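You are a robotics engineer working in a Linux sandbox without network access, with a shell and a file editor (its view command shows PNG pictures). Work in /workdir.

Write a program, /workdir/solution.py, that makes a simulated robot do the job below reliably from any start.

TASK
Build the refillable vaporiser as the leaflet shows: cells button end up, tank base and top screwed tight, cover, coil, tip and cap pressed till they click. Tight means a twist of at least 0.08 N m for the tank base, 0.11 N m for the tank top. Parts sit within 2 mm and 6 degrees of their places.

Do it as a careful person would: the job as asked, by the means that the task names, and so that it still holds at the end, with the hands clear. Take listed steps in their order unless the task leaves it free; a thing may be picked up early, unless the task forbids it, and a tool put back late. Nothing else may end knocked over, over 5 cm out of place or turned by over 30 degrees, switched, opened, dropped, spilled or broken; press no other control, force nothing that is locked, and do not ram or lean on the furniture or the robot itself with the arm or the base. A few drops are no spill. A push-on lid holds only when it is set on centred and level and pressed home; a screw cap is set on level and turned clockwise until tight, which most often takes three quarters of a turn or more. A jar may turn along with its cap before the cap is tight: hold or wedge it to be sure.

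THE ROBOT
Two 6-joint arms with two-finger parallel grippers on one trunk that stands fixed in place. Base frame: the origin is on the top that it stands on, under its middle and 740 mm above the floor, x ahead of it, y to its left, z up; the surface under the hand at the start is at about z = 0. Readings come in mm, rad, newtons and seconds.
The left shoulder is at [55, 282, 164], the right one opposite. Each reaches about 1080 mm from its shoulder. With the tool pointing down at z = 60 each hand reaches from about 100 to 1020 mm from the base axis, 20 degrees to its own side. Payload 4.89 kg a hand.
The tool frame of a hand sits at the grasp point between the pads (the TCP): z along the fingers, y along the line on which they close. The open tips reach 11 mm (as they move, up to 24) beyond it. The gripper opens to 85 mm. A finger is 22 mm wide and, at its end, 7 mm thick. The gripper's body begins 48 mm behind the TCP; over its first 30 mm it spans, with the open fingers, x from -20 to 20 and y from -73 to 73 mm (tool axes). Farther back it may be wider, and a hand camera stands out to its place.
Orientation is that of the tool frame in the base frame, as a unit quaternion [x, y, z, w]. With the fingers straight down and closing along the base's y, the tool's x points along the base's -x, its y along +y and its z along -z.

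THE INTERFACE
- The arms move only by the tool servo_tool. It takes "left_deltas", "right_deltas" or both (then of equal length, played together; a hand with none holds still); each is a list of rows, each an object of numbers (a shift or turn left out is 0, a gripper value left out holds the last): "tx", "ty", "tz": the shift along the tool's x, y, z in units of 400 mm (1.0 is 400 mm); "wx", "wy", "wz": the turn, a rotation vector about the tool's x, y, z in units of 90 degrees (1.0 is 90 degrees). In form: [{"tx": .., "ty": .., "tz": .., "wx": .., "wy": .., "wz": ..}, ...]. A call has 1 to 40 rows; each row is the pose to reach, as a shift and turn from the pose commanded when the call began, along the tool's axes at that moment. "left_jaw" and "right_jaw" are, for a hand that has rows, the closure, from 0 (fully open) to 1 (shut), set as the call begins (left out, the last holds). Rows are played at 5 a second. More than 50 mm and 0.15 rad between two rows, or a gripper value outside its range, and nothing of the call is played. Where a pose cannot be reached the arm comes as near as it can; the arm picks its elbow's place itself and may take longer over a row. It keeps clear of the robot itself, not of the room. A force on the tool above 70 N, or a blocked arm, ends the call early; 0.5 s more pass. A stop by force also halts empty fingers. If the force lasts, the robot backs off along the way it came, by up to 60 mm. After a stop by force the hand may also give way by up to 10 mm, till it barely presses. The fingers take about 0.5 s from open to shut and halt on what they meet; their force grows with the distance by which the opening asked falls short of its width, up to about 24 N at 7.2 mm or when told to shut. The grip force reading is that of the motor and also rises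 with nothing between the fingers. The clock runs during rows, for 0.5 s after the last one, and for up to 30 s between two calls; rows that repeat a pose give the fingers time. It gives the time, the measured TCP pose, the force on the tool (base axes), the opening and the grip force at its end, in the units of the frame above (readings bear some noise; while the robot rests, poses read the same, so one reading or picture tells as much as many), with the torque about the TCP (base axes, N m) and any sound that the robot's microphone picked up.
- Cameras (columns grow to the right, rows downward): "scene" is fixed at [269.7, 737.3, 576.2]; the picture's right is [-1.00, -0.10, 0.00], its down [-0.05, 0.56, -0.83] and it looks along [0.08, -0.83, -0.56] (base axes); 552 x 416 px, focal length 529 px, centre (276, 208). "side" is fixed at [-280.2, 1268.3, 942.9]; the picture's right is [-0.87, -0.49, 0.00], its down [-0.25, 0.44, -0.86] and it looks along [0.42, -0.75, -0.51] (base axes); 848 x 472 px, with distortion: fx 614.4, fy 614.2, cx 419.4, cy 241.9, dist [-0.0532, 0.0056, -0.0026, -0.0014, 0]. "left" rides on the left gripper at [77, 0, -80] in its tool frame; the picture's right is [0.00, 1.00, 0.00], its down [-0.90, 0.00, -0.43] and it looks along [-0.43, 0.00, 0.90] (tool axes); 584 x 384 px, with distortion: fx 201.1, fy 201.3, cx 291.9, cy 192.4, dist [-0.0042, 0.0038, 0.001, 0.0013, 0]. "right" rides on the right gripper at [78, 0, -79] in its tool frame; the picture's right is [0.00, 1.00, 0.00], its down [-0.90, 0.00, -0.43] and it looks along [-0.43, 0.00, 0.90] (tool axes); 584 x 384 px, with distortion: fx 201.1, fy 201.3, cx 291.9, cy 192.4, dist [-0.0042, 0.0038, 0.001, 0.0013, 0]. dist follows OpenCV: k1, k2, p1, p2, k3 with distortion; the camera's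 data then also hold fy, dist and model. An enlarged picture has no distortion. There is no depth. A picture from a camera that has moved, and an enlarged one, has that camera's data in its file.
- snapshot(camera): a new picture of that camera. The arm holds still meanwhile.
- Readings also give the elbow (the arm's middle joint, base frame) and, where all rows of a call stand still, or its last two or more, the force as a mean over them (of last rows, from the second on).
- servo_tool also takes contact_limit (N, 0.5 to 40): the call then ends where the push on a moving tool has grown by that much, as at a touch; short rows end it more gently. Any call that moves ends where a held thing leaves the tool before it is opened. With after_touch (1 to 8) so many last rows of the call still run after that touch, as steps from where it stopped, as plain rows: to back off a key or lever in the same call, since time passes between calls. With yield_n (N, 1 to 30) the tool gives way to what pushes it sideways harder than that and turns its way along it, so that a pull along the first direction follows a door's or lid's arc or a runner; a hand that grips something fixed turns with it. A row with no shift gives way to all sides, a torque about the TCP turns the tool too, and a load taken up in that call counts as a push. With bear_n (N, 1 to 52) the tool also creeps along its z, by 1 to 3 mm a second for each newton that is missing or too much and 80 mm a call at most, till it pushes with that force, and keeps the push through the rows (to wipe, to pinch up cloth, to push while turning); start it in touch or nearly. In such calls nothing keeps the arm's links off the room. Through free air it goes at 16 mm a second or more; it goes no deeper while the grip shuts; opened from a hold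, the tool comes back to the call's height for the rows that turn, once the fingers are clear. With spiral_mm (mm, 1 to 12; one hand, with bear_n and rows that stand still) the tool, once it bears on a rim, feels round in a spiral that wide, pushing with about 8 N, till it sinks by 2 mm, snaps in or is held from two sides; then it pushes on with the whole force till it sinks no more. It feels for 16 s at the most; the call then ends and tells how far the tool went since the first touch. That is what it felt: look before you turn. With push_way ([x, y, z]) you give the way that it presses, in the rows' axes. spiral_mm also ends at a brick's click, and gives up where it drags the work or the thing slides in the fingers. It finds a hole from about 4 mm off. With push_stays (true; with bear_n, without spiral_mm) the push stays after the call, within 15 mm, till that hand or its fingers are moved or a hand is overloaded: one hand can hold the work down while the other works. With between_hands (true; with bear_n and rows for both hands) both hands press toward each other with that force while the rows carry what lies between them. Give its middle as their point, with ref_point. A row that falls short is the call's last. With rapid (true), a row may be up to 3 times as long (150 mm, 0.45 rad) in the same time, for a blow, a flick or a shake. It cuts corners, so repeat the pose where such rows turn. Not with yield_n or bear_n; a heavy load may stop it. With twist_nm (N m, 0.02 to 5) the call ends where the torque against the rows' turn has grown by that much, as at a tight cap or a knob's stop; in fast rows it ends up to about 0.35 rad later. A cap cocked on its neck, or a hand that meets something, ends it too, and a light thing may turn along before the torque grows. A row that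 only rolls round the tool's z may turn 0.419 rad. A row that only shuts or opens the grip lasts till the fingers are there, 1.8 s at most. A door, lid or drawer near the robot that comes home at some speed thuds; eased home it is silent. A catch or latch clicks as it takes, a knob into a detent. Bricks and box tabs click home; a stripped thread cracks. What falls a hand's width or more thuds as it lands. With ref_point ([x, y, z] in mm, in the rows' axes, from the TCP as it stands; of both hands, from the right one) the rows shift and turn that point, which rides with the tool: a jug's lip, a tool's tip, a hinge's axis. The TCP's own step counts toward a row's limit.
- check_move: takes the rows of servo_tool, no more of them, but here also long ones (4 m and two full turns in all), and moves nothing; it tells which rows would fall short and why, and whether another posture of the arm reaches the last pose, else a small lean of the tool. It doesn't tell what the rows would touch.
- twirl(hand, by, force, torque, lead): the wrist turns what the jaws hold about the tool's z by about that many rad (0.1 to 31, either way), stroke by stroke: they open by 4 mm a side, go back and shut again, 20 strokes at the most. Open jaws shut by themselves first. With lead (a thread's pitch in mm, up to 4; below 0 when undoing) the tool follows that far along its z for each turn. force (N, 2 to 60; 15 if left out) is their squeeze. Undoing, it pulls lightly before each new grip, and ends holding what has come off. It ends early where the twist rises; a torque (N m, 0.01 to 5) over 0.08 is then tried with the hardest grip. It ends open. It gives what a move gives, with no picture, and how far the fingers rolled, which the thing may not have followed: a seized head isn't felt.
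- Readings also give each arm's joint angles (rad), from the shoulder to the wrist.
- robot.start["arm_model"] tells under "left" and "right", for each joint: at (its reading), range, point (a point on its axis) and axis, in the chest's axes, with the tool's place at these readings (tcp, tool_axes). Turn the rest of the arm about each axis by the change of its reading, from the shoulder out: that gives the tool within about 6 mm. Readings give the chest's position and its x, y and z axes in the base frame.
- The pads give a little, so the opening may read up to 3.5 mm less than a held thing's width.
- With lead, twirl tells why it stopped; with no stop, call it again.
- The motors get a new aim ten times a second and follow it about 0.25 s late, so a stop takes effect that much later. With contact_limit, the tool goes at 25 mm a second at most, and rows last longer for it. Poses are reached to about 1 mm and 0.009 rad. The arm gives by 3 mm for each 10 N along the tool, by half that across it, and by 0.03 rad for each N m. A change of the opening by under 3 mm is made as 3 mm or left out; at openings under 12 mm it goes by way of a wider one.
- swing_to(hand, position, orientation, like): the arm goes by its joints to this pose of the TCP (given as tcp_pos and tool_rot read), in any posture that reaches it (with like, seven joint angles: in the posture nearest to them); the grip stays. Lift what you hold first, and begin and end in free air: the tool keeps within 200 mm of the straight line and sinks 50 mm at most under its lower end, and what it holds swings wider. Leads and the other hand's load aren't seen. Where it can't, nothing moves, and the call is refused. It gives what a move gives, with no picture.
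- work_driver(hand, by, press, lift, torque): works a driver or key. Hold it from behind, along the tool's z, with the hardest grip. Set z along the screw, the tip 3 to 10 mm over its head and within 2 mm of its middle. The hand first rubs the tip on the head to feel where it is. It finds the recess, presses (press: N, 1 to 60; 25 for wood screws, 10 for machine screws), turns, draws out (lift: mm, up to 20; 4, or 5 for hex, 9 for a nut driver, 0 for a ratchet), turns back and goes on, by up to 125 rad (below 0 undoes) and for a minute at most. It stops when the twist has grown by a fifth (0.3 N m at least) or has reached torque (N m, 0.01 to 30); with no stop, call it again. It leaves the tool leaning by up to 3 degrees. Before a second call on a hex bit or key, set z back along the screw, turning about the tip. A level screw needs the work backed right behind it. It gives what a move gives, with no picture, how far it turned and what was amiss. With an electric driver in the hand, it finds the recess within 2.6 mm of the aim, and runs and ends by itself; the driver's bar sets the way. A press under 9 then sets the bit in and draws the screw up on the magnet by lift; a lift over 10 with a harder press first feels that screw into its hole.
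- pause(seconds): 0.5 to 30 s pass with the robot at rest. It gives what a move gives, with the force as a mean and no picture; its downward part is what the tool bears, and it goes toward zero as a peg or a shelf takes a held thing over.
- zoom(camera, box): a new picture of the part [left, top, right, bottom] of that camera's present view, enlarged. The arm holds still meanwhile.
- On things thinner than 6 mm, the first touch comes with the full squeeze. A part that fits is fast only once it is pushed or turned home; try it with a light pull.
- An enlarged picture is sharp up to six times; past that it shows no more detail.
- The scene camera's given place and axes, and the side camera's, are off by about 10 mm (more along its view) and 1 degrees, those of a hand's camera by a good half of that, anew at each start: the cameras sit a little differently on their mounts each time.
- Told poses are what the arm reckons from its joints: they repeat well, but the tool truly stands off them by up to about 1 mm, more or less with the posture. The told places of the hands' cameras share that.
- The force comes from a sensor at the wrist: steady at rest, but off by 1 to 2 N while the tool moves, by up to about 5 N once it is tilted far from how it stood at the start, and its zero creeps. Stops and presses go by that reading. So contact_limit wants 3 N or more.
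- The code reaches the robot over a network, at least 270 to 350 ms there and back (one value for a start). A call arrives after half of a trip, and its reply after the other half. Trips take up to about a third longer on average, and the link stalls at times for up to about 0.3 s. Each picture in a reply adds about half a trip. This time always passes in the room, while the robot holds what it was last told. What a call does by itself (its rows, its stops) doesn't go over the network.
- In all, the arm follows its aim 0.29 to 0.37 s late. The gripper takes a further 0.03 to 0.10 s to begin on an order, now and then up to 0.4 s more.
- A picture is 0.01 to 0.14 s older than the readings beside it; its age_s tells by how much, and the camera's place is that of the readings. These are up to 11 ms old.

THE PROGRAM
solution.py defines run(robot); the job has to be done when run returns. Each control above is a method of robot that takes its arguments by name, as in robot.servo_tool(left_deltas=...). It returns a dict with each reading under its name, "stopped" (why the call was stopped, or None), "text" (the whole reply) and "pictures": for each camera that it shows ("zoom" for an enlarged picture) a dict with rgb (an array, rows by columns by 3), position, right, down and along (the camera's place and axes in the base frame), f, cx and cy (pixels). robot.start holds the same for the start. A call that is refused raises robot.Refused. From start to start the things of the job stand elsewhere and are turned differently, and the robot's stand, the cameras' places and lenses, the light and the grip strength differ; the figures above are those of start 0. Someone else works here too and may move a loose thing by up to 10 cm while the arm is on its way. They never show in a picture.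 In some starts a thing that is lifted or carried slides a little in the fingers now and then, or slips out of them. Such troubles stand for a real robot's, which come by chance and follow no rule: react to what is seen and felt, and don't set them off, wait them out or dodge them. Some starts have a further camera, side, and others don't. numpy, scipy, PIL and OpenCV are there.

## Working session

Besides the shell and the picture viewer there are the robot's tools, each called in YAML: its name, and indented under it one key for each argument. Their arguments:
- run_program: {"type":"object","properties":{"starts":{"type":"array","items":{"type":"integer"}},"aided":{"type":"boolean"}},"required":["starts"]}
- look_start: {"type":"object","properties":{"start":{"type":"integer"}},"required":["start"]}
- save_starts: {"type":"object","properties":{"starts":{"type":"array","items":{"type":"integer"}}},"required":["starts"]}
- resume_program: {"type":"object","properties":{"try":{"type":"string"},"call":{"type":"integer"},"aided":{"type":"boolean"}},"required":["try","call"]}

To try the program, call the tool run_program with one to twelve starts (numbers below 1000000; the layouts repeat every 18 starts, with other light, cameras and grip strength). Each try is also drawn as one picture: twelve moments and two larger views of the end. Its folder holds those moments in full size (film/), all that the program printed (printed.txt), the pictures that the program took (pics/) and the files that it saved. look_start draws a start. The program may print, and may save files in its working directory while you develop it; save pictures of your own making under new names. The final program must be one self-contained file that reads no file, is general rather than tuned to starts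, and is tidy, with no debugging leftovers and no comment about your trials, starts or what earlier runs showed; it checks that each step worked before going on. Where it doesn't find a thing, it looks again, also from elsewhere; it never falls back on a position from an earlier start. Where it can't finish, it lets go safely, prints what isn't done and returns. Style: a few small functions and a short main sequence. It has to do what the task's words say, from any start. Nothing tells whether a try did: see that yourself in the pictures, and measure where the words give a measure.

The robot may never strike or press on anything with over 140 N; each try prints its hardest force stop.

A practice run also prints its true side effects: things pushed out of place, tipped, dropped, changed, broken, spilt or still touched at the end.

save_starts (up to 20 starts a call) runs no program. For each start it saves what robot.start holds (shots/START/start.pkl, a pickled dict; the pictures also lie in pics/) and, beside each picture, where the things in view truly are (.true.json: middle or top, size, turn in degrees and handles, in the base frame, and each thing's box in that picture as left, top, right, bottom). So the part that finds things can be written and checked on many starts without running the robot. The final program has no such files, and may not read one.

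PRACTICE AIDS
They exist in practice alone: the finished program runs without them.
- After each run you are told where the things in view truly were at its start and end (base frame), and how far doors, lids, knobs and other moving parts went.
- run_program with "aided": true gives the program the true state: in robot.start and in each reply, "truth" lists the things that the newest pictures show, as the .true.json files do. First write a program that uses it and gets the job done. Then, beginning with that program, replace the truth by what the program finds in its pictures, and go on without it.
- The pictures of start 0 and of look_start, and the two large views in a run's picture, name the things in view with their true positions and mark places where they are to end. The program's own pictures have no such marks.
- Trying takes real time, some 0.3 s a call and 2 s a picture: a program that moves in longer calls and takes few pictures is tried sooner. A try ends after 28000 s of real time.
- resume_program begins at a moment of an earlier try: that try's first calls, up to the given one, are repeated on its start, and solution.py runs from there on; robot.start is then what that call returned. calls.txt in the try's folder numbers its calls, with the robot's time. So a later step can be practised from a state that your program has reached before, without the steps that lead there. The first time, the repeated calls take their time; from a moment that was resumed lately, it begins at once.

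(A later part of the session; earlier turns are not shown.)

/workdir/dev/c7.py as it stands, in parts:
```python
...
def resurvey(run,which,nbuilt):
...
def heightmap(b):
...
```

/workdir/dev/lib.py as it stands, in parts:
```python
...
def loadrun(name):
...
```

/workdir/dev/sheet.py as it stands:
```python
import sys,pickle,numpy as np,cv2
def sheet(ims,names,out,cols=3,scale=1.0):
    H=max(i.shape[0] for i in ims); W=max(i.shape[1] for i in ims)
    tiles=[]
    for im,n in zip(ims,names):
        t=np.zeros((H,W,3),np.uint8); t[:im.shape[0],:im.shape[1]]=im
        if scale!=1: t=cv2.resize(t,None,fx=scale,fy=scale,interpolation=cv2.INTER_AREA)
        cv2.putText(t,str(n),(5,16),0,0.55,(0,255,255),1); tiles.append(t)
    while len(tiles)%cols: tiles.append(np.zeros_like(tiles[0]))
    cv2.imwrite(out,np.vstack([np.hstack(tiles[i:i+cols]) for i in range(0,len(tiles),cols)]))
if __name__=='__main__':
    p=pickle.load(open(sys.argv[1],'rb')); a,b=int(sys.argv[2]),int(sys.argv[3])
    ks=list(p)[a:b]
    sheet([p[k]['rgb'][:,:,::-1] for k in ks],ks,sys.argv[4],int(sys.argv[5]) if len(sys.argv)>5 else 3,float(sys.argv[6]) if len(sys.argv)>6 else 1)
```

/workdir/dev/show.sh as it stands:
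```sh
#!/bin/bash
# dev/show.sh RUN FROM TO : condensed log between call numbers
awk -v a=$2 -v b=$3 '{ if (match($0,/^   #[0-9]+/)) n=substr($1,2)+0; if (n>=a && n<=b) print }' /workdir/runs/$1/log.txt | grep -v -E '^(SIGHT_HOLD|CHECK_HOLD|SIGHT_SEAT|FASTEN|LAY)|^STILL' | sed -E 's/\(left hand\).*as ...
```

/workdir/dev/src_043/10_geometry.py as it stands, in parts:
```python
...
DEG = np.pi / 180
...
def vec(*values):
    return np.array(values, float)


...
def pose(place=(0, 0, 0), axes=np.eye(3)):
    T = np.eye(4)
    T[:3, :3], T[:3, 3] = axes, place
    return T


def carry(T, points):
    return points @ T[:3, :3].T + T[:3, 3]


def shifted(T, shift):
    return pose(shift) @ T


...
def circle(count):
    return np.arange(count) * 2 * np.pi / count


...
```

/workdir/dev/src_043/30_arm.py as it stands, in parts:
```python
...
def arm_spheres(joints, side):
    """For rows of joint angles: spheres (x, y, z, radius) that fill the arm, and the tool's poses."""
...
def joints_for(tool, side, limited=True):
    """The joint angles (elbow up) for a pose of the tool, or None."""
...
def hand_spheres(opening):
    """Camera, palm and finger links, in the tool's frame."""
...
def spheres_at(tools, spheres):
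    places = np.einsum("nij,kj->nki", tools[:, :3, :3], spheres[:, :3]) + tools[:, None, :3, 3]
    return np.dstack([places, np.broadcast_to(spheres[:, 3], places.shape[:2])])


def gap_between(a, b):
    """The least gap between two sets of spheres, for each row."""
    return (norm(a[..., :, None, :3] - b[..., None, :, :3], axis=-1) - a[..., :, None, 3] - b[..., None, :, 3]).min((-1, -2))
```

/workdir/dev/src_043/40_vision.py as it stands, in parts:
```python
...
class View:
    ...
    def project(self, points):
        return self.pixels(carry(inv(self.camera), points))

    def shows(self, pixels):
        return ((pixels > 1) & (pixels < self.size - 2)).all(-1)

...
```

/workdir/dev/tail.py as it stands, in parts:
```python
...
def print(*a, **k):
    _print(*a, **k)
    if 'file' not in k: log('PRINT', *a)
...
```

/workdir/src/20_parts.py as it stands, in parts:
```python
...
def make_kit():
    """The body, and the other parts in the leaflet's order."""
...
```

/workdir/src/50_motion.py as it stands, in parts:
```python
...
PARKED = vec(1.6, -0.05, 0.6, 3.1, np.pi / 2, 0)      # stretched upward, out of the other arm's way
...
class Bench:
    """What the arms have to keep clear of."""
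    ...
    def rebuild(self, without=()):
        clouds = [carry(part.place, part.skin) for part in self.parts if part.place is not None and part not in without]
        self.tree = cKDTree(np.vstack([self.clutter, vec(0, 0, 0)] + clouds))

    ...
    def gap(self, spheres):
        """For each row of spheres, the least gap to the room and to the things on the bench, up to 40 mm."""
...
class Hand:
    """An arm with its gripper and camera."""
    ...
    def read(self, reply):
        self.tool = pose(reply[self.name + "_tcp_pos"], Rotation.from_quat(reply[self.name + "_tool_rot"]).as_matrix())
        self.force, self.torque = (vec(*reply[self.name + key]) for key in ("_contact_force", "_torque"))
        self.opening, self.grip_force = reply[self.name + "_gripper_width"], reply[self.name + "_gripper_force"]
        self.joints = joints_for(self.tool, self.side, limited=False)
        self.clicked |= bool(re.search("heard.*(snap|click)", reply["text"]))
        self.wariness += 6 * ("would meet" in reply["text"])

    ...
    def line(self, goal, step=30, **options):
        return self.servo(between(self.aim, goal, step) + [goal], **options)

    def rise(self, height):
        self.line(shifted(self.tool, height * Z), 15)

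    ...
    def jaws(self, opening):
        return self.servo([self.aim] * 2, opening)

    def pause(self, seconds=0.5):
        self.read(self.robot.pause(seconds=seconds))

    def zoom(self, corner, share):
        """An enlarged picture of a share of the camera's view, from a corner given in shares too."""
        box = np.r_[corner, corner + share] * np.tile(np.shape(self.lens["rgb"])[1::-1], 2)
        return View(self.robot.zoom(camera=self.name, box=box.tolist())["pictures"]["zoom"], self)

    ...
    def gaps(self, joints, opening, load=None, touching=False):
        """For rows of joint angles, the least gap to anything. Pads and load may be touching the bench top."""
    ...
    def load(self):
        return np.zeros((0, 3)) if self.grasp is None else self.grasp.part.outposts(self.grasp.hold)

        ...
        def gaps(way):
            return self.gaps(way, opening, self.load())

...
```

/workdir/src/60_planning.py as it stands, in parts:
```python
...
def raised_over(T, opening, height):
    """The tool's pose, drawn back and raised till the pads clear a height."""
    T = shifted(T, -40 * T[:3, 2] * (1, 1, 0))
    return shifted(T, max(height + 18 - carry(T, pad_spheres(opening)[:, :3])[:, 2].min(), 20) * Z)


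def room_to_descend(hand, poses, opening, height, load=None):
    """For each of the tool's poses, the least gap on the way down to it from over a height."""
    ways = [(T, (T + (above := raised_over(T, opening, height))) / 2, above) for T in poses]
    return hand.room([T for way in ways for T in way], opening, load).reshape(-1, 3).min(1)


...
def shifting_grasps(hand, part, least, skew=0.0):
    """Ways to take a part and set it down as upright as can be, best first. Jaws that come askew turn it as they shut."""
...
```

```bash
cd /workdir; grep -n "seal ring" runs/044_start61/log.txt | grep truth | sed -E 's/.*\(vs/(vs/' | head -9; dev/show.sh 044_start61 325 556 | grep -v "jaw=85\|fit k\|identify [bdtsa]\|search\|body" | cut -c1-150 | head -90
```

```text
(vs truth@61 [ 0.3  0.5 -0.2] tilt 0 yaw -90.0)
(vs truth@117 [-0.   0.4 -0.2] tilt 0 yaw -90.0)
(vs truth@372 [ 0.8 -0.  -0.2] tilt 0 yaw -90.0)
(vs truth@418 [ 0.2  0.2 -0.2] tilt 0 yaw -90.0)
(vs truth@471 [ 0.2  0.3 -0.2] tilt 0 yaw -90.0)
(vs truth@559 [ 2.6 -0.1  1.8] tilt 37 yaw -77.0)
(vs truth@559 [2.7 0.2 1.8] tilt 37 yaw -77.0)
(vs truth@562 [2.7 0.3 1.9] tilt 37 yaw -77.0)
(vs truth@564 [2.7 0.2 1.8] tilt 37 yaw -77.0)
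 #325 t645 l6 jaw=45 p 156.9 -37.5 238.3 F 0.1 0.5 0.4 w 45.3 0.0 
 grasp building=False pitch -55>-55 w 27.0 at [ 158. -365. 24.3] yaw 60
INSPECT coil
 #327 t651 l13 jaw=45 p 206.2 -427.7 143.3 F 0.2 0.6 0.7 w 45.3 0.0 
 #329 t655 l10 jaw=45 p 276.6 -373.8 98.9 F 0.1 0.5 1.1 Tz 0.07 w 45.3 0.0 
 identify coil 0.25 [ 139.8 -371.7 6. ] yaw -33.4 z[0.834, -0.551, 0.0] (vs truth@330 [0. 0.8 0. ] tilt 90 yaw 56.0)
 measure k[81, 82] coil 90:0.85 90:0.85 90:0.76 0:0.26 [ 139.6 -371.9 6. ] yaw -32.8 z[0.841, -0.541, 0.0] (vs truth@330 [-0. 0.8 0. ] tilt 90 yaw 56.
 #332 check_move left hand would fall short: row 26, 27, 28, 29, 30, 31 (row 26: joint 6 at its end (1 is at the shoulder); short by 3.0 mm and 1.1 ra
PRINT Setback: there is no way to take the coil
 #337 t664 l4 p 276.5 -373.5 139.1 F 0.4 1.1 0.3 Tz 0.06 w 45.3 0.1 
FIND_PARTS
 identify coil 0.07 [ 157.8 -204.9 6. ] yaw 63.4 z[0.447, 0.894, 0.0] (vs truth@372 [ 12.8 187.2 0. ] tilt 90 yaw 56.0)
 #373 t745 l34 jaw=45 p 229.6 52.5 238.7 F 0.3 0.3 0.5 w 45.3 0.1 
 #375 t748 l6 jaw=45 p 134.1 15.3 212.2 F 0 0.2 0.6 w 45.3 0.0 
 #377 t757 l6 jaw=45 p 252.9 63 238.8 F -0.6 0.2 0.5 w 45.3 0.1 
 grasp building=False pitch 35>-55 w 12.0 at [ 169.8 -180.7 25.2] yaw -117
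INSPECT coil
 #379 t765 l20 jaw=45 p 133.6 -260.8 142.4 F 0.1 0.7 0.8 w 45.3 0.1 
 #381 t768 l5 jaw=45 p 179.1 -168.7 116.6 F -0.2 0 0.9 w 45.3 0.1 
 identify coil 0.06 [ 168. -185.2 0. ] yaw 0.0 (vs truth@373 [ 17. 194.8 7.5] tilt 90 yaw 56.0)
 measure k[87, 88] coil 0:0.19 None 
PRINT Setback: the coil is not where it was seen
 #383 t770 l4 p 179.1 -168.7 156.3 F 0 0.3 0 w 45.3 0.0 
FIND_PARTS
 identify coil 0.15 [ 139.6 -372.2 6. ] yaw -30.0 z[0.866, -0.5, 0.0] (vs truth@414 [0.3 1. 0. ] tilt 90 yaw 56.0)
 #419 t849 l28 jaw=45 p 229.7 53.3 238.7 F 0.3 0.2 0.6 w 45.3 0.0 
 #421 t852 l6 jaw=45 p 133.9 15.2 212.2 F 0.2 0.8 0.7 w 45.3 0.1 
 #423 t860 l6 jaw=45 p 253.4 63 238.3 F -0.3 0.6 0.9 w 45.3 0.2 
 grasp building=False pitch -55>-55 w 27.0 at [ 158.3 -366.9 24.3] yaw 60
INSPECT coil
 #425 t866 l14 jaw=45 p 186.2 -313.2 114.5 F -0.9 0.2 -1.4 Tz 0.08 w 45.3 0.1 
 #427 t870 l10 jaw=45 p 276.3 -375.9 98.3 F 0.1 0.6 0.8 Tz 0.05 w 45.3 0.0 
 identify coil 0.19 [ 139.2 -371.5 6. ] yaw -33.8 z[0.831, -0.556, 0.0] (vs truth@428 [-0.5 1. 0. ] tilt 90 yaw 56.0)
 measure k[93, 94] coil 90:0.71 90:0.71 90:0.59 [ 139.7 -371.6 6. ] yaw -32.7 z[0.841, -0.54, 0.0] (vs truth@428 [0. 1.1 0. ] tilt 90 yaw 56.0)
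 #431 check_move left hand would fall short: row 26, 27, 28, 29, 30, 31 (row 26: joint 6 at its end (1 is at the shoulder); short by 3.0 mm and 1.1 ra
PRINT Setback: there is no way to take the coil
 #436 t880 l4 p 276.3 -376.3 138.8 F 0.2 0.4 0.7 w 45.3 0.1 
FIND_PARTS
 identify coil 0.13 [ 139.6 -371.4 6. ] yaw -30.0 z[0.866, -0.5, 0.0] (vs truth@471 [0.3 1.9 0. ] tilt 90 yaw 56.0)
 #472 t957 l34 jaw=45 p 228.8 54.6 237.8 F -0.2 0.4 0.4 w 45.3 0.1 
 #474 t960 l6 jaw=45 p 134.2 14.8 211.8 F -0.1 0.7 0.9 w 45.3 0.1 
 #476 t967 l6 jaw=45 p 253.4 62.8 238.4 F -0.6 0.6 0.5 w 45.3 0.1 
 grasp building=False pitch -55>-55 w 27.0 at [ 158.2 -366. 24.3] yaw 60
INSPECT coil
 #478 t974 l14 jaw=45 p 185.8 -312.1 114 F -1.3 0.6 -1.2 Tz 0.12 w 45.3 0.1 
 #480 t978 l10 jaw=45 p 276.3 -375 97.9 F -0.3 0.7 0.3 Tz 0.07 w 45.3 0.1 
 identify coil 0.22 [ 139.5 -372.1 6. ] yaw -32.1 z[0.847, -0.531, 0.0] (vs truth@481 [-0.1 0.8 0. ] tilt 90 yaw 56.0)
 measure k[99, 100] coil 90:0.79 90:0.79 90:0.55 [ 139.3 -371.9 6. ] yaw -32.9 z[0.84, -0.542, 0.0] (vs truth@481 [-0.4 0.7 0. ] tilt 90 yaw 56.0)
 #483 check_move left hand would fall short: row 26, 27, 28, 29, 30, 31 (row 26: joint 6 at its end (1 is at the shoulder); short by 3.0 mm and 1.1 ra
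 #488 check_move every row is in reach
 grasp building=False pitch -70>-70 w 27.0 at [ 162.7 -368.7 20.3] yaw 41
TAKE
 #489 t995 l19 jaw=39 p 190.6 -344.3 43.9 F -1 -0.2 -2.3 Tz 0.17 w 39.1 0.1 
 #491 t998 l9 contact=5 p 162.9 -368.9 20.8 F -0.3 0.6 -1.3 Tz 0.18 w 39.1 0.2 
 #494 t1001 l2 jaw=18 p 163 -368.9 20.8 F -0.5 0.7 -2 Tz 0.2 w 28.5 38.9 
 #495 t1003 l6 p 190.8 -344.2 43.6 F -1.2 -0.3 -2.2 Tz 0.16 w 28.5 38.2 
PUT_DOWN
 #496 t1013 l15 p 194.8 -93.9 51.3 F 0.2 0.4 -0.4 Tz 0.13 w 28.5 38.5 
 slide 0.5
 #498 t1016 l7 contact=4 p 194.9 -94.4 28 F -0.2 0.6 -0.9 Tz 0.18 w 28.5 38.3 
 #499 t1019 l15 contact=3 p 195.1 -94 21 F 0.1 0.7 0.3 Tz 0.13 w 28.5 38.7 stopped in row 10 changed by as much as was asked
 #500 t1020 l2 jaw=39 p 195.1 -94 20.9 F 0.2 0.7 -0.2 Tz 0.16 w 38.8 0.1 
 #501 t1022 l6 p 229.3 -79.7 44.2 F -0.4 0 -0.7 Tz 0.11 w 38.8 0.1 
 #502 t1027 l16 jaw=45 p 251.7 63.2 238.9 F -0.1 0.3 0.3 w 45.0 0.0 
 grasp building=False pitch -55>35 w 12.0 at [ 188. -109.9 22.2] yaw -52
INSPECT coil
 #504 t1034 l14 jaw=45 p 229.1 -156.7 142.2 F 0.3 1.1 0.8 w 45.0 0.0 
 #506 t1036 l6 jaw=45 p 164.5 -75.8 116.1 F 0 0.5 0.4 w 45.0 0.1 
 identify coil 0.21 [172.2 -88.9 6. ] yaw -51.4 z[0.624, -0.782, 0.0] (vs truth@507 [-0.4 0.5 0. ] tilt 90 yaw 38.0)
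 measure k[109, 110] coil 90:0.80 90:0.79 0:0.35 90:0.35 [172.4 -88.9 6. ] yaw -51.9 z[0.617, -0.787, 0.0] (vs truth@507 [-0.3 0.5 0. ] tilt 90 yaw 38
 #508 check_move every row is in reach
 grasp building=False pitch -55>35 w 12.0 at [ 190.7 -112.2 22.2] yaw -52
TAKE
 #509 t1043 l12 jaw=24 p 211.6 -138 47.8 F 1.7 0.6 4.9 Tz 0.24 w 23.9 0.1 
 #511 t1046 l8 contact=5 p 190.4 -112.3 22.7 F 2.4 0.2 5.1 Tz 0.27 w 23.9 0.0 
 #514 t1049 l2 jaw=3 p 190.5 -112.2 22.7 F 2.5 0.3 5 Tz 0.28 w 11.5 37.6 
 #515 t1051 l6 p 210.8 -137.8 47.6 F 2 0.9 4.2 Tz 0.27 w 11.5 37.0 
PUT_DOWN
 #516 t1058 l23 p 343.4 -59.8 59.8 F -0.6 0.1 1.1 w 11.5 37.6 
 slide 1.2
 #518 t1061 l7 contact=4 p 343.7 -59.9 37.7 F -0.4 0.6 1.3 Tz -0.06 w 11.5 38.1 
 #519 t1064 l15 contact=3 p 343.4 -60.2 30.4 F -0.6 0.2 1.7 w 11.5 37.7 stopped in row 10 changed by as much as was asked
 #520 t1065 l2 jaw=24 p 343.4 -60.2 30.4 F -0.8 0.3 1.1 w 23.6 0.0 
 #521 t1068 l6 p 320 -60.1 66.4 F -0.2 0.1 0.8 w 23.6 0.0 
 #522 t1071 l11 jaw=45 p 253.7 63.1 238.6 F 0.2 0.3 0.5 w 44.3 0.0 
 grasp building=True pitch 1>0 w 12.0 at [359.7 -60.2 37.6] yaw 0
INSPECT coil
 #524 t1076 l9 jaw=45 p 435.8 -57 149.3 F -0.4 0.6 1.1 w 44.3 0.0 
 #526 t1079 l6 jaw=45 p 331.9 -57.7 123.6 F 0.2 0.6 0.9 w 45.0 0.0 
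 identify coil 0.28 [361.8 -59.9 0. ] yaw 0.0 (vs truth@527 [-0.2 0.1 -0.5] tilt 0 yaw 169.0)
```

```bash
cd /workdir; cat > dev/q2.py <<'EOF'
exec(open('/workdir/dev/c7.py').read().split('if __name__')[0])
run='044_start66'
M=pickle.load(open(f'/workdir/runs/{run}/meta.pkl','rb'))
b,L,V,views=resurvey(run,1,8)
m=[x for x in M if x.get('n')==466][0]; T=m['tool']; print(T)
T=shifted(T,(44-T[2,3])*Z)
for dz in (9,0,-20):
    S=shifted(T,dz*Z); j=joints_for(S,1); arm,_=arm_spheres(j,1); b.rebuild(); L.other.joints=PARKED
    print(dz,j,L.gaps(j[None],30,touching=True))
arm,_=arm_spheres(joints_for(T,1),1)
print(np.c_[arm[0],[b.gap(s[None,None])[0] for s in arm[0]]][11:])
cv2.imwrite('/tmp/a.png',heightmap(b))
EOF
python dev/q2.py; grep "#467 " runs/044_start66/log.txt
```

```text
[[  0.41   0.71   0.58 390.3 ]
 [  0.4   -0.71   0.58 249.6 ]
 [  0.82  -0.    -0.57  53.1 ]
 [  0.     0.     0.     1.  ]]
9 [ 0.64  0.4   2.55  3.14  2.52 -1.82] [13.12]
0 [ 0.64  0.43  2.55  3.18  2.52 -1.82] [13.5]
-20 [ 0.64  0.52  2.55  3.26  2.52 -1.82] [13.15]
[[195.22 303.28 549.83  61.    40.  ]
 [156.14 251.33 549.83  61.    40.  ]
 [117.07 199.39 549.83  61.    40.  ]
 [203.73 303.13 506.82  45.    40.  ]
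 [209.25 298.98 463.82  45.    40.  ]
 [214.76 294.83 420.81  45.    40.  ]
 [220.28 290.69 377.8   45.    40.  ]
 [225.79 286.54 334.8   45.    40.  ]
 [231.3  282.39 291.79  45.    40.  ]
 [236.82 278.24 248.79  45.    40.  ]
 [242.33 274.1  205.78  45.    35.69]
 [256.86 281.94 162.78  47.    17.5 ]
 [226.81 241.98 162.78  47.    40.  ]
 [196.75 202.02 162.78  47.    40.  ]
 [169.7  166.06 162.78  47.    40.  ]
 [210.67 139.   172.7   47.    40.  ]
 [155.84 180.24 158.81  47.    40.  ]
 [241.12 100.86 191.21  46.    40.  ]
 [270.15 129.8  162.57  46.    40.  ]
 [299.17 158.74 133.93  46.    40.  ]]
   #467 t954 l7 contact=4 p 390.3 249.1 44 F 0.2 -2.1 1.5 Tz 0.15 w 29.7 34.4 the left forearm leant on something, up to 103 N | stops so far: 1 | stopped in row 5 the arm was blocked (forearm on something ou
```

```bash
cd /workdir; grep "check_move" runs/044_start61/log.txt | sed -n '6,30p' | cut -c1-200 | grep -v "every row" | head -8; grep -h "grasp building" runs/043_start43/log.txt | sed -n '10,18p'; cat > dev/q4.py <<'EOF'
exec(open('/workdir/dev/c7.py').read().split('if __name__')[0])
run='044_start61'
M=pickle.load(open(f'/workdir/runs/{run}/meta.pkl','rb'))
b,L,V,views=resurvey(run,4,5); L.other.joints=PARKED
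coil=next(p for p in b.parts if p.name=='coil'); coil.place=[m for m in M if m.get('fit')=='still_there' and m['part']=='coil'][0]['guess']
T=[x for x in M if x.get('n')==492][0]['tool']; b.rebuild([coil])
print('gap',room_to_descend(L,[T],39,12))
seal=next(p for p in b.parts if p.name=='seal ring'); S=np.c_[carry(seal.place,seal.skin),np.zeros(len(seal.skin))]
for k in np.linspace(0,1,5):
    P=T+(raised_over(T,39,12)-T)*k; arm,tools=arm_spheres(joints_for(P,1),1); H=np.vstack([spheres_at(tools,hand_spheres(39))[0],arm[0]])
    g=[gap_between(h[None],S) for h in H]; i=np.argmin(g); print(k,i,g[i],H[i])
L.tool=L.aim=[x for x in M if x.get('n')==481][0]['tool']; L.joints=joints_for(L.tool,1,False); print(L.joints)
for least,skew in ((4, 0), (1, 0), (-3, 0), (-3, .28), (-3, -.28)):
    for g in shifting_grasps(L,coil,least,skew)[:12]:
        print(least,skew,g.tool[:3,3],round(np.degrees(np.arcsin(-g.tool[2,0]))),round(g.pitch/DEG),g.width,room_to_descend(L,[g.tool],g.opening,12),joints_for(g.tool,1))
st=pickle.load(open('/workdir/shots/7/start.pkl','rb')); print([j['range'] for j in st['arm_model']['left']['joints']] if 'joints' in st['arm_model']['left'] else st['arm_model']['left'])
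EOF
python dev/q4.py
```

```text
   #331 check_move left hand would fall short: row 25, 26, 27 (row 25: the arm would meet the robot's body; short by 5.0 mm and 0.0 rad; no clear posture reaches the las
   #332 check_move left hand would fall short: row 26, 27, 28, 29, 30, 31 (row 26: joint 6 at its end (1 is at the shoulder); short by 3.0 mm and 1.1 rad; no clear postu
   #333 check_move left hand would fall short: row 25, 26, 27, 28, 29 (row 25: the arm would meet the robot's body; short by 3.0 mm and 4.835 rad; no clear posture reach
   #334 check_move left hand would fall short: row 24, 25 (row 24: the arm would meet the robot's body; short by 7.0 mm and 0.0 rad; no clear posture reaches the last po
   #335 check_move left hand would fall short: row 28, 29, 30, 31, 32 (row 28: the arm would meet the robot's body; short by 3.0 mm and 0.052 rad; no clear posture reach
   #336 check_move left hand would fall short: row 27, 28, 29 (row 27: the arm would meet the robot's body; short by 7.0 mm and 0.0 rad; no clear posture reaches the las
   #429 check_move left hand would fall short: row 26, 27, 28 (row 26: the arm would meet the robot's body; short by 4.0 mm and 0.0 rad; no clear posture reaches the las
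   #430 check_move left hand would fall short: row 25, 26, 27, 28, 29 (row 25: the arm would meet the robot's body; short by 3.0 mm and 0.035 rad; no clear posture reach
  grasp building=True pitch -0>0 w 30.6 at [ 283.6 -229.    38.9] yaw 60
  grasp building=False pitch -55>-55 w 27.0 at [ 156.8 -368.4   24.3] yaw 57
  grasp building=False pitch -55>-55 w 27.0 at [ 161.2 -370.1   24.3] yaw 41
  grasp building=False pitch 35>-55 w 12.0 at [306.6 -58.5  25.3] yaw -6
  grasp building=False pitch 20>-70 w 12.0 at [313.6 -58.   26.5] yaw -7
  grasp building=True pitch -0>0 w 12.0 at [359.8 -39.2  37.5] yaw 0
  grasp building=True pitch -0>0 w 12.0 at [360.  -39.4  37.5] yaw 0
  grasp building=True pitch -0>0 w 28.8 at [ 283.2 -280.6   37.3] yaw 60
  grasp building=True pitch -0>0 w 28.8 at [ 283.6 -280.9   37.3] yaw 60
gap [-0.39]
0.0 2 6.9970698924427595 [ 247.75 -294.56   61.72   44.  ]
0.25 2 8.612541887764188 [ 254.82 -288.37   67.45   44.  ]
0.5 2 12.282824325958956 [ 261.89 -282.17   73.18   44.  ]
0.75 3 17.347775055050953 [ 246.33 -295.8    67.99   40.  ]
1.0 3 19.09851969012317 [ 253.4  -289.6    73.72   40.  ]
[1.03 1.01 0.69 1.46 1.2  0.99]
-3 0 [ 158.19 -367.51   24.33] -55 -55 27.0 [-0.3] [1.04 0.89 1.64 3.11 0.75 2.3 ]
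-3 0.28 [ 163.51 -383.15   25.25] 35 35 12.0 [8.31] [ 1.14  1.16  0.59  1.32  1.13 -2.39]
-3 0.28 [ 156.74 -381.11   26.54] 20 20 12.0 [-1.07] [ 1.2   1.01  0.85  1.64  1.3  -2.26]
-3 -0.28 [ 161.14 -370.06   24.33] -55 -55 27.0 [5.4] [1.02 0.89 1.51 2.63 0.63 1.85]
-3 -0.28 [ 154.14 -376.17   27.67] 20 20 27.0 [1.35] [ 1.19  0.83  1.3   2.25  1.24 -1.22]
-3 -0.28 [ 157.01 -373.66   26.86] 35 35 27.0 [2.1] [ 1.11  0.83  1.41  2.42  0.98 -1.26]
-3 -0.28 [ 162.68 -368.71   20.35] -70 -70 27.0 [-0.07] [0.97 1.01 1.51 2.83 0.37 1.91]
{'at': [0.42883, 0.0391, 0.0, 1.49191, 1.53135, 1.57062, 0.4283], 'range': [[-2.96706, 2.96706], [-1.65806, 1.95477], [0.0, 0.0], [0.03491, 2.86234], [-1.15192, 4.76475], [-2.96706, 2.96706], [-3.05433, 3.05433]], 'point': [[60.0, 420.0, 0.0], [2.6, 294.5, 0.0], [2.6, 294.5, 0.0], [72.2, 406.7, 424.7], [428.4, 243.9, 440.3], [375.6, 128.4, 440.3], [466.6, 86.7, 340.4]], 'axis': [[0.0, 0.0, -1.0], [0.4158, 0.9095, 0.0], [0.0, 0.0, 0.0], [0.4158, 0.9095, 0.0], [-0.4158, -0.9095, 0.0], [0.9095, -0.4158, 0.0004], [-0.0003, 0.0003, 1.0]], 'slides': [False, False, False, False, False, False, False], 'tcp': [466.6, 86.7, 198.3], 'tool_axes': [[-1.0, 0.0005, -0.0003], [0.0005, 1.0, -0.0003], [0.0003, -0.0003, -1.0]]}
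```

```bash
cd /workdir; ls runs/044_start61/film; ls runs/044_start61/pics | sed -n '1,3p;400,403p'; python - <<'EOF'
exec(open('/workdir/dev/c7.py').read().split('if __name__')[0])
sys.path.insert(0,'/workdir/dev')
from sheet import sheet
b,L,V,F=loadrun('044_start61'); P=vec(284,-281,16)
ims=[];names=[]
for n in V.ns:
    if 460<n<568:
        v=V[n]; px=v.project(P[None])
        if v.shows(px)[0] and carry(inv(v.camera),P)[2]>0:
            s=v.focal/norm(carry(inv(v.camera),P))*32
            M=np.float32([[150/s,0,150-px[0,0]*150/s],[0,150/s,150-px[0,1]*150/s]])
            ims.append(cv2.warpAffine(v.rgb[:,:,::-1],M,(300,300),flags=cv2.INTER_CUBIC)); names.append(n)
print(names); sheet(ims[-10:],names[-10:],'/tmp/a.png',5,1)
EOF
```

```text
00_0s.png
01_54s.png
02_134s.png
03_250s.png
04_388s.png
05_602s.png
06_957s.png
07_1186s.png
08_1504s.png
09_1860s.png
10_2333s.png
11_2814s.png
000_left.json
000_left.png
000_right.json
1174_zoom.png
1175_zoom.json
1175_zoom.png
1176_zoom.json
[466, 471, 557, 559, 562, 564, 565]
```

View /tmp/a.png

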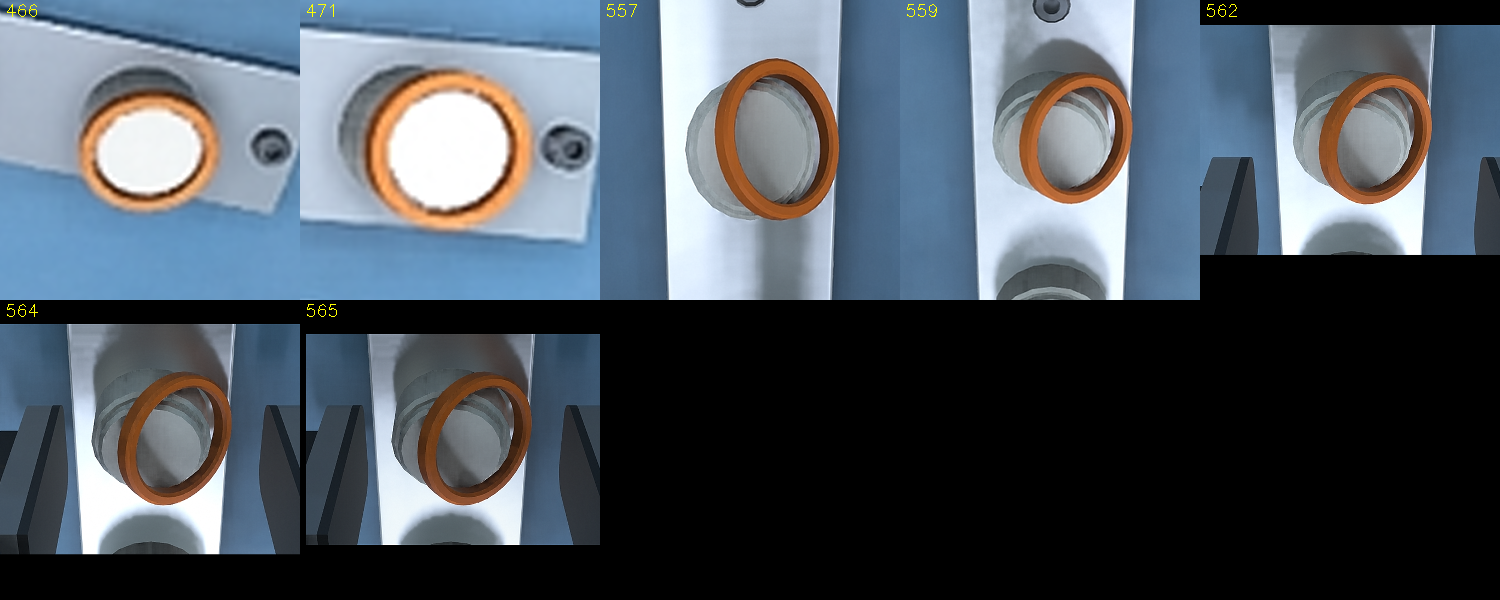

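```bash
cd /workdir; cat > solution.py <<'EOF'
def run(robot):
    for cam in ("scene",):
        r = robot.snapshot(camera=cam)
        print([(t["name"], t["centre"], t.get("tilt")) for t in r.get("truth", []) if "ring" in t["name"]])
EOF
```

```text
(no output)
```

resume_program:
  try: "044_start61"
  call: 502
  aided: true

```text
start 61: the program ran to its end; ended at 1028 s after 1 calls; force stops 0; side effects: none; picture: runs/045_start61/film.png
truly, at the start (base frame, mm): vaporiser body middle [160.0, 22.0, 38.0], turned 24.0 degrees; battery cell middle [388.0, 10.0, 33.0], turned -75.0 degrees; battery cell middle [214.0, 96.0, 33.0], turned 111.0 degrees; air ring middle [284.0, -229.0, 17.0], turned -90.0 degrees; seal ring middle [284.0, -281.0, 16.0], turned -90.0 degrees; tank tube middle [269.0, 62.0, 13.0], turned -67.0 degrees; cell cover middle [346.0, -57.0, 8.0], turned 32.0 degrees; tank base middle [254.0, -2.0, 15.0], turned -172.0 degrees; tank top middle [236.0, -152.0, 12.0], turned -179.0 degrees; drip tip middle [166.0, -191.0, 8.0], turned -119.0 degrees; leaflet middle [555.0, -7.0, 133.0], turned -83.0 degrees; dosing plunger middle [334.0, 256.0, 63.0], turned -90.0 degrees; dosing plunger middle [334.0, 300.0, 63.0], turned -90.0 degrees; dosing plunger middle [334.0, 344.0, 63.0], turned -90.0 degrees; thumb nut middle [244.0, 265.0, 9.0], turned -90.0 degrees
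truly, at the end (base frame, mm): vaporiser body middle [161.0, 23.0, 38.0], turned 21.0 degrees; battery cell middle [157.0, 21.0, 39.0], turned -104.0 degrees; battery cell middle [135.0, 13.0, 39.0], turned 88.0 degrees; air ring middle [185.0, 32.0, 89.0], turned -105.0 degrees; seal ring middle [278.0, -283.0, 14.0], turned -77.0 degrees; tank tube middle [269.0, 62.0, 13.0], turned -67.0 degrees; cell cover middle [146.0, 17.0, 68.0], turned 21.0 degrees; tank base middle [185.0, 32.0, 87.0], turned -166.0 degrees; heating coil middle [181.0, -100.0, 6.0], turned 38.0 degrees; tank top middle [236.0, -152.0, 12.0], turned -179.0 degrees; drip tip middle [166.0, -191.0, 8.0], turned -119.0 degrees; dust cap middle [270.0, -456.0, 7.0], turned 73.0 degrees; dosing plunger middle [334.0, 256.0, 63.0], turned -90.0 degrees; dosing plunger middle [334.0, 300.0, 63.0], turned -90.0 degrees; thumb nut middle [244.0, 265.0, 9.0], turned -90.0 degrees; dosing plunger middle [334.0, 344.0, 63.0], turned -90.0 degrees
[('air ring', [185.0, 32.0, 89.0], 0), ('seal ring', [278.0, -283.0, 14.0], 37)]
```

```bash
cd /workdir; (cat src/*.py; cat <<'EOF'


def run(robot):
    bench = Bench(make_kit()); bench.level = 0; bench.rebuild()
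    hand, other = Hand(robot, "left", bench) if 'left' in robot.start['pictures'] else None, None
EOF
) > /dev/null
(cat src/*.py; cat <<'EOF'


def run(robot):
    class R:
        Refused = robot.Refused
        start = dict(robot.start, pictures={n: {} for n in ("left", "right")})
        servo_tool = staticmethod(robot.servo_tool)
    bench = Bench(make_kit()); bench.level = 0; bench.rebuild()
    hand, other = Hand(R, "left", bench), Hand(R, "right", bench)
    hand.other, other.other = other, hand
    def look(tag):
        r = robot.snapshot(camera="scene")
        print(tag, hand.tool[:3, 3].round(), [(t["centre"], t.get("tilt")) for t in r.get("truth", []) if "seal" in t["name"]])
        p = r["pictures"]["scene"]; d = vec(270, -290, 40) - p["position"]
        u, v = p["cx"] + p["f"] * (d @ p["right"]) / (d @ p["along"]), p["cy"] + p["f"] * (d @ p["down"]) / (d @ p["along"])
        robot.zoom(camera="scene", box=[max(u - 70, 0), max(v - 52, 0), max(u - 70, 0) + 140, max(v - 52, 0) + 105])
    look("above")
    above = hand.tool
    hand.line(pose((162.7, -368.7, 20.3), above[:3, :3]), 6, contact_limit=5); look("down")
    hand.jaws(18); look("shut")
    hand.line(above, 10); look("up")
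    hand.rise(50); look("lifted")
EOF
) > solution.py
```

```text
(no output)
```

resume_program:
  try: "044_start61"
  call: 489
  aided: true

```text
start 61: the program ran to its end; ended at 1008 s after 14 calls; force stops 0; side effects: none; picture: runs/046_start61/film.png
truly, at the start (base frame, mm): vaporiser body middle [160.0, 22.0, 38.0], turned 24.0 degrees; battery cell middle [388.0, 10.0, 33.0], turned -75.0 degrees; battery cell middle [214.0, 96.0, 33.0], turned 111.0 degrees; air ring middle [284.0, -229.0, 17.0], turned -90.0 degrees; seal ring middle [284.0, -281.0, 16.0], turned -90.0 degrees; tank tube middle [269.0, 62.0, 13.0], turned -67.0 degrees; cell cover middle [346.0, -57.0, 8.0], turned 32.0 degrees; tank base middle [254.0, -2.0, 15.0], turned -172.0 degrees; tank top middle [236.0, -152.0, 12.0], turned -179.0 degrees; drip tip middle [166.0, -191.0, 8.0], turned -119.0 degrees; leaflet middle [555.0, -7.0, 133.0], turned -83.0 degrees; dosing plunger middle [334.0, 256.0, 63.0], turned -90.0 degrees; dosing plunger middle [334.0, 300.0, 63.0], turned -90.0 degrees; dosing plunger middle [334.0, 344.0, 63.0], turned -90.0 degrees; thumb nut middle [244.0, 265.0, 9.0], turned -90.0 degrees
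truly, at the end (base frame, mm): vaporiser body middle [161.0, 23.0, 38.0], turned 21.0 degrees; battery cell middle [157.0, 21.0, 39.0], turned -104.0 degrees; battery cell middle [135.0, 13.0, 39.0], turned 88.0 degrees; air ring middle [185.0, 32.0, 89.0], turned -105.0 degrees; seal ring middle [284.0, -281.0, 16.0], turned -60.0 degrees; tank tube middle [269.0, 62.0, 13.0], turned -67.0 degrees; cell cover middle [146.0, 17.0, 68.0], turned 21.0 degrees; tank base middle [185.0, 32.0, 87.0], turned -166.0 degrees; tank top middle [236.0, -152.0, 12.0], turned -179.0 degrees; drip tip middle [166.0, -191.0, 8.0], turned -119.0 degrees
above [ 191. -344.   44.] [([284.0, -281.0, 16.0], 0)]
down [ 167. -364.   27.] [([284.0, -281.0, 16.0], 2)]
shut [ 167. -365.   27.] [([284.0, -281.0, 16.0], 2)]
up [ 194. -342.   44.] [([284.0, -281.0, 16.0], 1)]
lifted [ 194. -342.   94.] [([284.0, -281.0, 16.0], 1)]
```

```bash
cd /workdir; python - <<'EOF'
import sys,glob,cv2
sys.path.insert(0,'dev')
from sheet import sheet
fs=sorted(glob.glob('runs/046_start61/pics/*zoom.png')); print(fs)
sheet([cv2.imread(f) for f in fs[:2]],['above','down'],'/tmp/a.png',2,1.4)
EOF
```

```text
['runs/046_start61/pics/540_zoom.png', 'runs/046_start61/pics/543_zoom.png', 'runs/046_start61/pics/546_zoom.png', 'runs/046_start61/pics/549_zoom.png', 'runs/046_start61/pics/552_zoom.png']
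```

View /tmp/a.png

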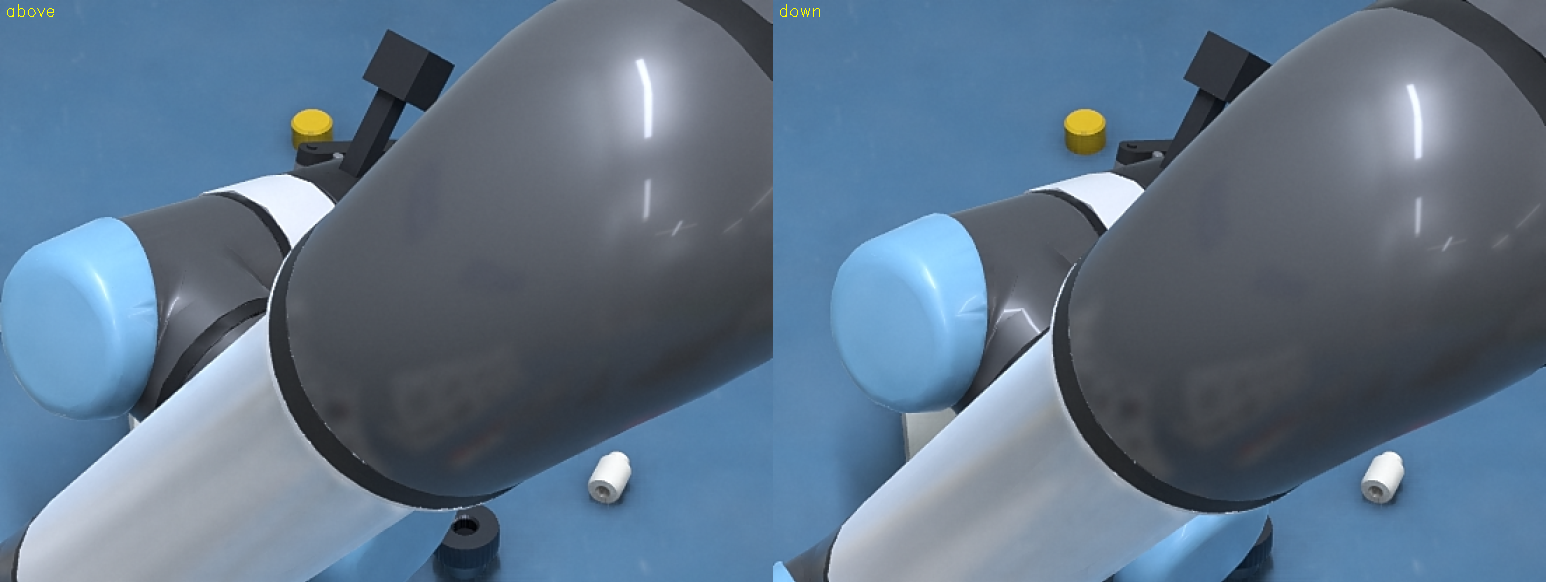

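```bash
cd /workdir; cat > solution.py <<'EOF'
import numpy as np
def run(robot):
    s = robot.start
    def look(cam):
        p = s["pictures"][cam]; r = robot.pause(seconds=.5)
        d = np.array(r["left_tcp_pos"]) + (0, 0, 100) - p["position"]
        u, v = p["cx"] + p["f"] * (d @ p["right"]) / (d @ p["along"]), p["cy"] + p["f"] * (d @ p["down"]) / (d @ p["along"])
        print(cam, r["left_tcp_pos"], r["left_tool_rot"], u, v)
        robot.zoom(camera=cam, box=[max(u - 130, 0), max(v - 98, 0), max(u - 130, 0) + 260, max(v - 98, 0) + 196])
    robot.servo_tool(left_deltas=[dict(tx=k / 10 * 190 / 400, ty=-k / 10 * 120 / 400, tz=k / 10 * 200 / 400) for k in range(1, 11)])
    look("scene")
    for _ in range(3):
        robot.servo_tool(left_deltas=[dict(wz=k / 12 * (-1 if _ == 0 else 1)) for k in range(1, 13)])
        look("scene")
EOF
```

```text
(no output)
```

run_program:
  starts: [0]
  aided: true

```text
start 0: the program ran to its end; ended at 20 s after 12 calls; force stops 0; side effects: none; picture: runs/047_start0/film.png
truly, at the start (base frame, mm): vaporiser body middle [365.0, 113.0, 38.0], turned 58.0 degrees; battery cell middle [327.0, 284.0, 33.0], turned 132.0 degrees; battery cell middle [287.0, 39.0, 33.0], turned -77.0 degrees; air ring middle [334.0, -79.0, 17.0], turned -89.0 degrees; seal ring middle [334.0, -131.0, 16.0], turned -90.0 degrees; tank tube middle [252.0, 110.0, 13.0], turned 132.0 degrees; cell cover middle [447.0, 291.0, 8.0], turned -8.0 degrees; tank base middle [245.0, -107.0, 15.0], turned 160.0 degrees; heating coil middle [405.0, 29.0, 6.0], turned -63.0 degrees; tank top middle [467.0, -205.0, 12.0], turned 139.0 degrees; drip tip middle [105.0, -83.0, 8.0], turned 130.0 degrees; dust cap middle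 [233.0, -22.0, 7.0], turned 60.0 degrees; dosing plunger middle [384.0, 406.0, 63.0], turned -90.0 degrees; dosing plunger middle [384.0, 450.0, 63.0], turned -90.0 degrees; leaflet middle [618.0, 68.0, 133.0], turned -94.0 degrees; dosing plunger middle [384.0, 494.0, 63.0], turned -90.0 degrees
truly, at the end (base frame, mm): vaporiser body middle [365.0, 113.0, 38.0], turned 58.0 degrees; battery cell middle [327.0, 284.0, 33.0], turned 132.0 degrees; battery cell middle [287.0, 39.0, 33.0], turned -77.0 degrees; air ring middle [334.0, -79.0, 17.0], turned -89.0 degrees; seal ring middle [334.0, -131.0, 16.0], turned -90.0 degrees; tank tube middle [252.0, 110.0, 13.0], turned 132.0 degrees; cell cover middle [447.0, 291.0, 8.0], turned -8.0 degrees; tank base middle [245.0, -107.0, 15.0], turned 160.0 degrees; heating coil middle [405.0, 29.0, 6.0], turned -63.0 degrees; tank top middle [467.0, -205.0, 12.0], turned 139.0 degrees; drip tip middle [105.0, -83.0, 8.0], turned 130.0 degrees; dust cap middle [233.0, -22.0, 7.0], turned 60.0 degrees; dosing plunger middle [384.0, 406.0, 63.0], turned -90.0 degrees; thumb nut middle [294.0, 415.0, 9.0], turned -90.0 degrees; dosing plunger middle [384.0, 450.0, 63.0], turned -90.0 degrees; leaflet middle [618.0, 68.0, 133.0], turned -94.0 degrees
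scene [300.8, 151.5, 159.6] [0.001, 1.0, -0.001, 0.0] 295.9508836360995 156.4969274264912
scene [300.9, 151.9, 159.7] [-0.706, 0.708, 0.0, -0.001] 295.85223086800016 156.57456504543813
scene [300.9, 151.8, 159.5] [0.0, 1.0, -0.001, 0.0] 295.8540404414821 156.67778502226227
scene [300.9, 151.6, 159.5] [0.708, 0.707, -0.001, 0.0] 295.8643449700661 156.6018287207932
```

```bash
cd /workdir; cat > dev/q5.py <<'EOF'
exec(open('/workdir/dev/lib.py').read())
sys.path.insert(0,'dev')
from sheet import sheet
fs=sorted(glob.glob('runs/047_start0/pics/*zoom.png')); ims=[]
for f,q in zip(fs,([0.001, 1.0, -0.001, 0.0],[-0.706, 0.708, 0.0, -0.001],[0.0, 1.0, -0.001, 0.0],[0.708, 0.707, -0.001, 0.0])):
    d=json.load(open(f[:-3]+'json')); im=cv2.resize(cv2.imread(f),None,fx=1.5,fy=1.5,interpolation=cv2.INTER_CUBIC)
    T=pose((300.9,151.7,159.5),Rotation.from_quat(q).as_matrix()); S=np.vstack([spheres_at(T[None],hand_spheres(85))[0],arm_spheres(joints_for(T,1,False),1)[0][0,-3:]])
    for s in S:
        p=s[:3]-d['position']; z=p@d['along']; u,v=d['cx']+d['f']*(p@d['right'])/z,d['cy']+d['f']*(p@d['down'])/z
        if s[3]>17: cv2.circle(im,(int(u*1.5),int(v*1.5)),int(1.5*d['f']*s[3]/z),(0,255,255),1)
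    ims.append(im)
sheet(ims,range(4),'/tmp/a.png',2,1)
EOF
python dev/q5.py
```

```text
(no output)
```

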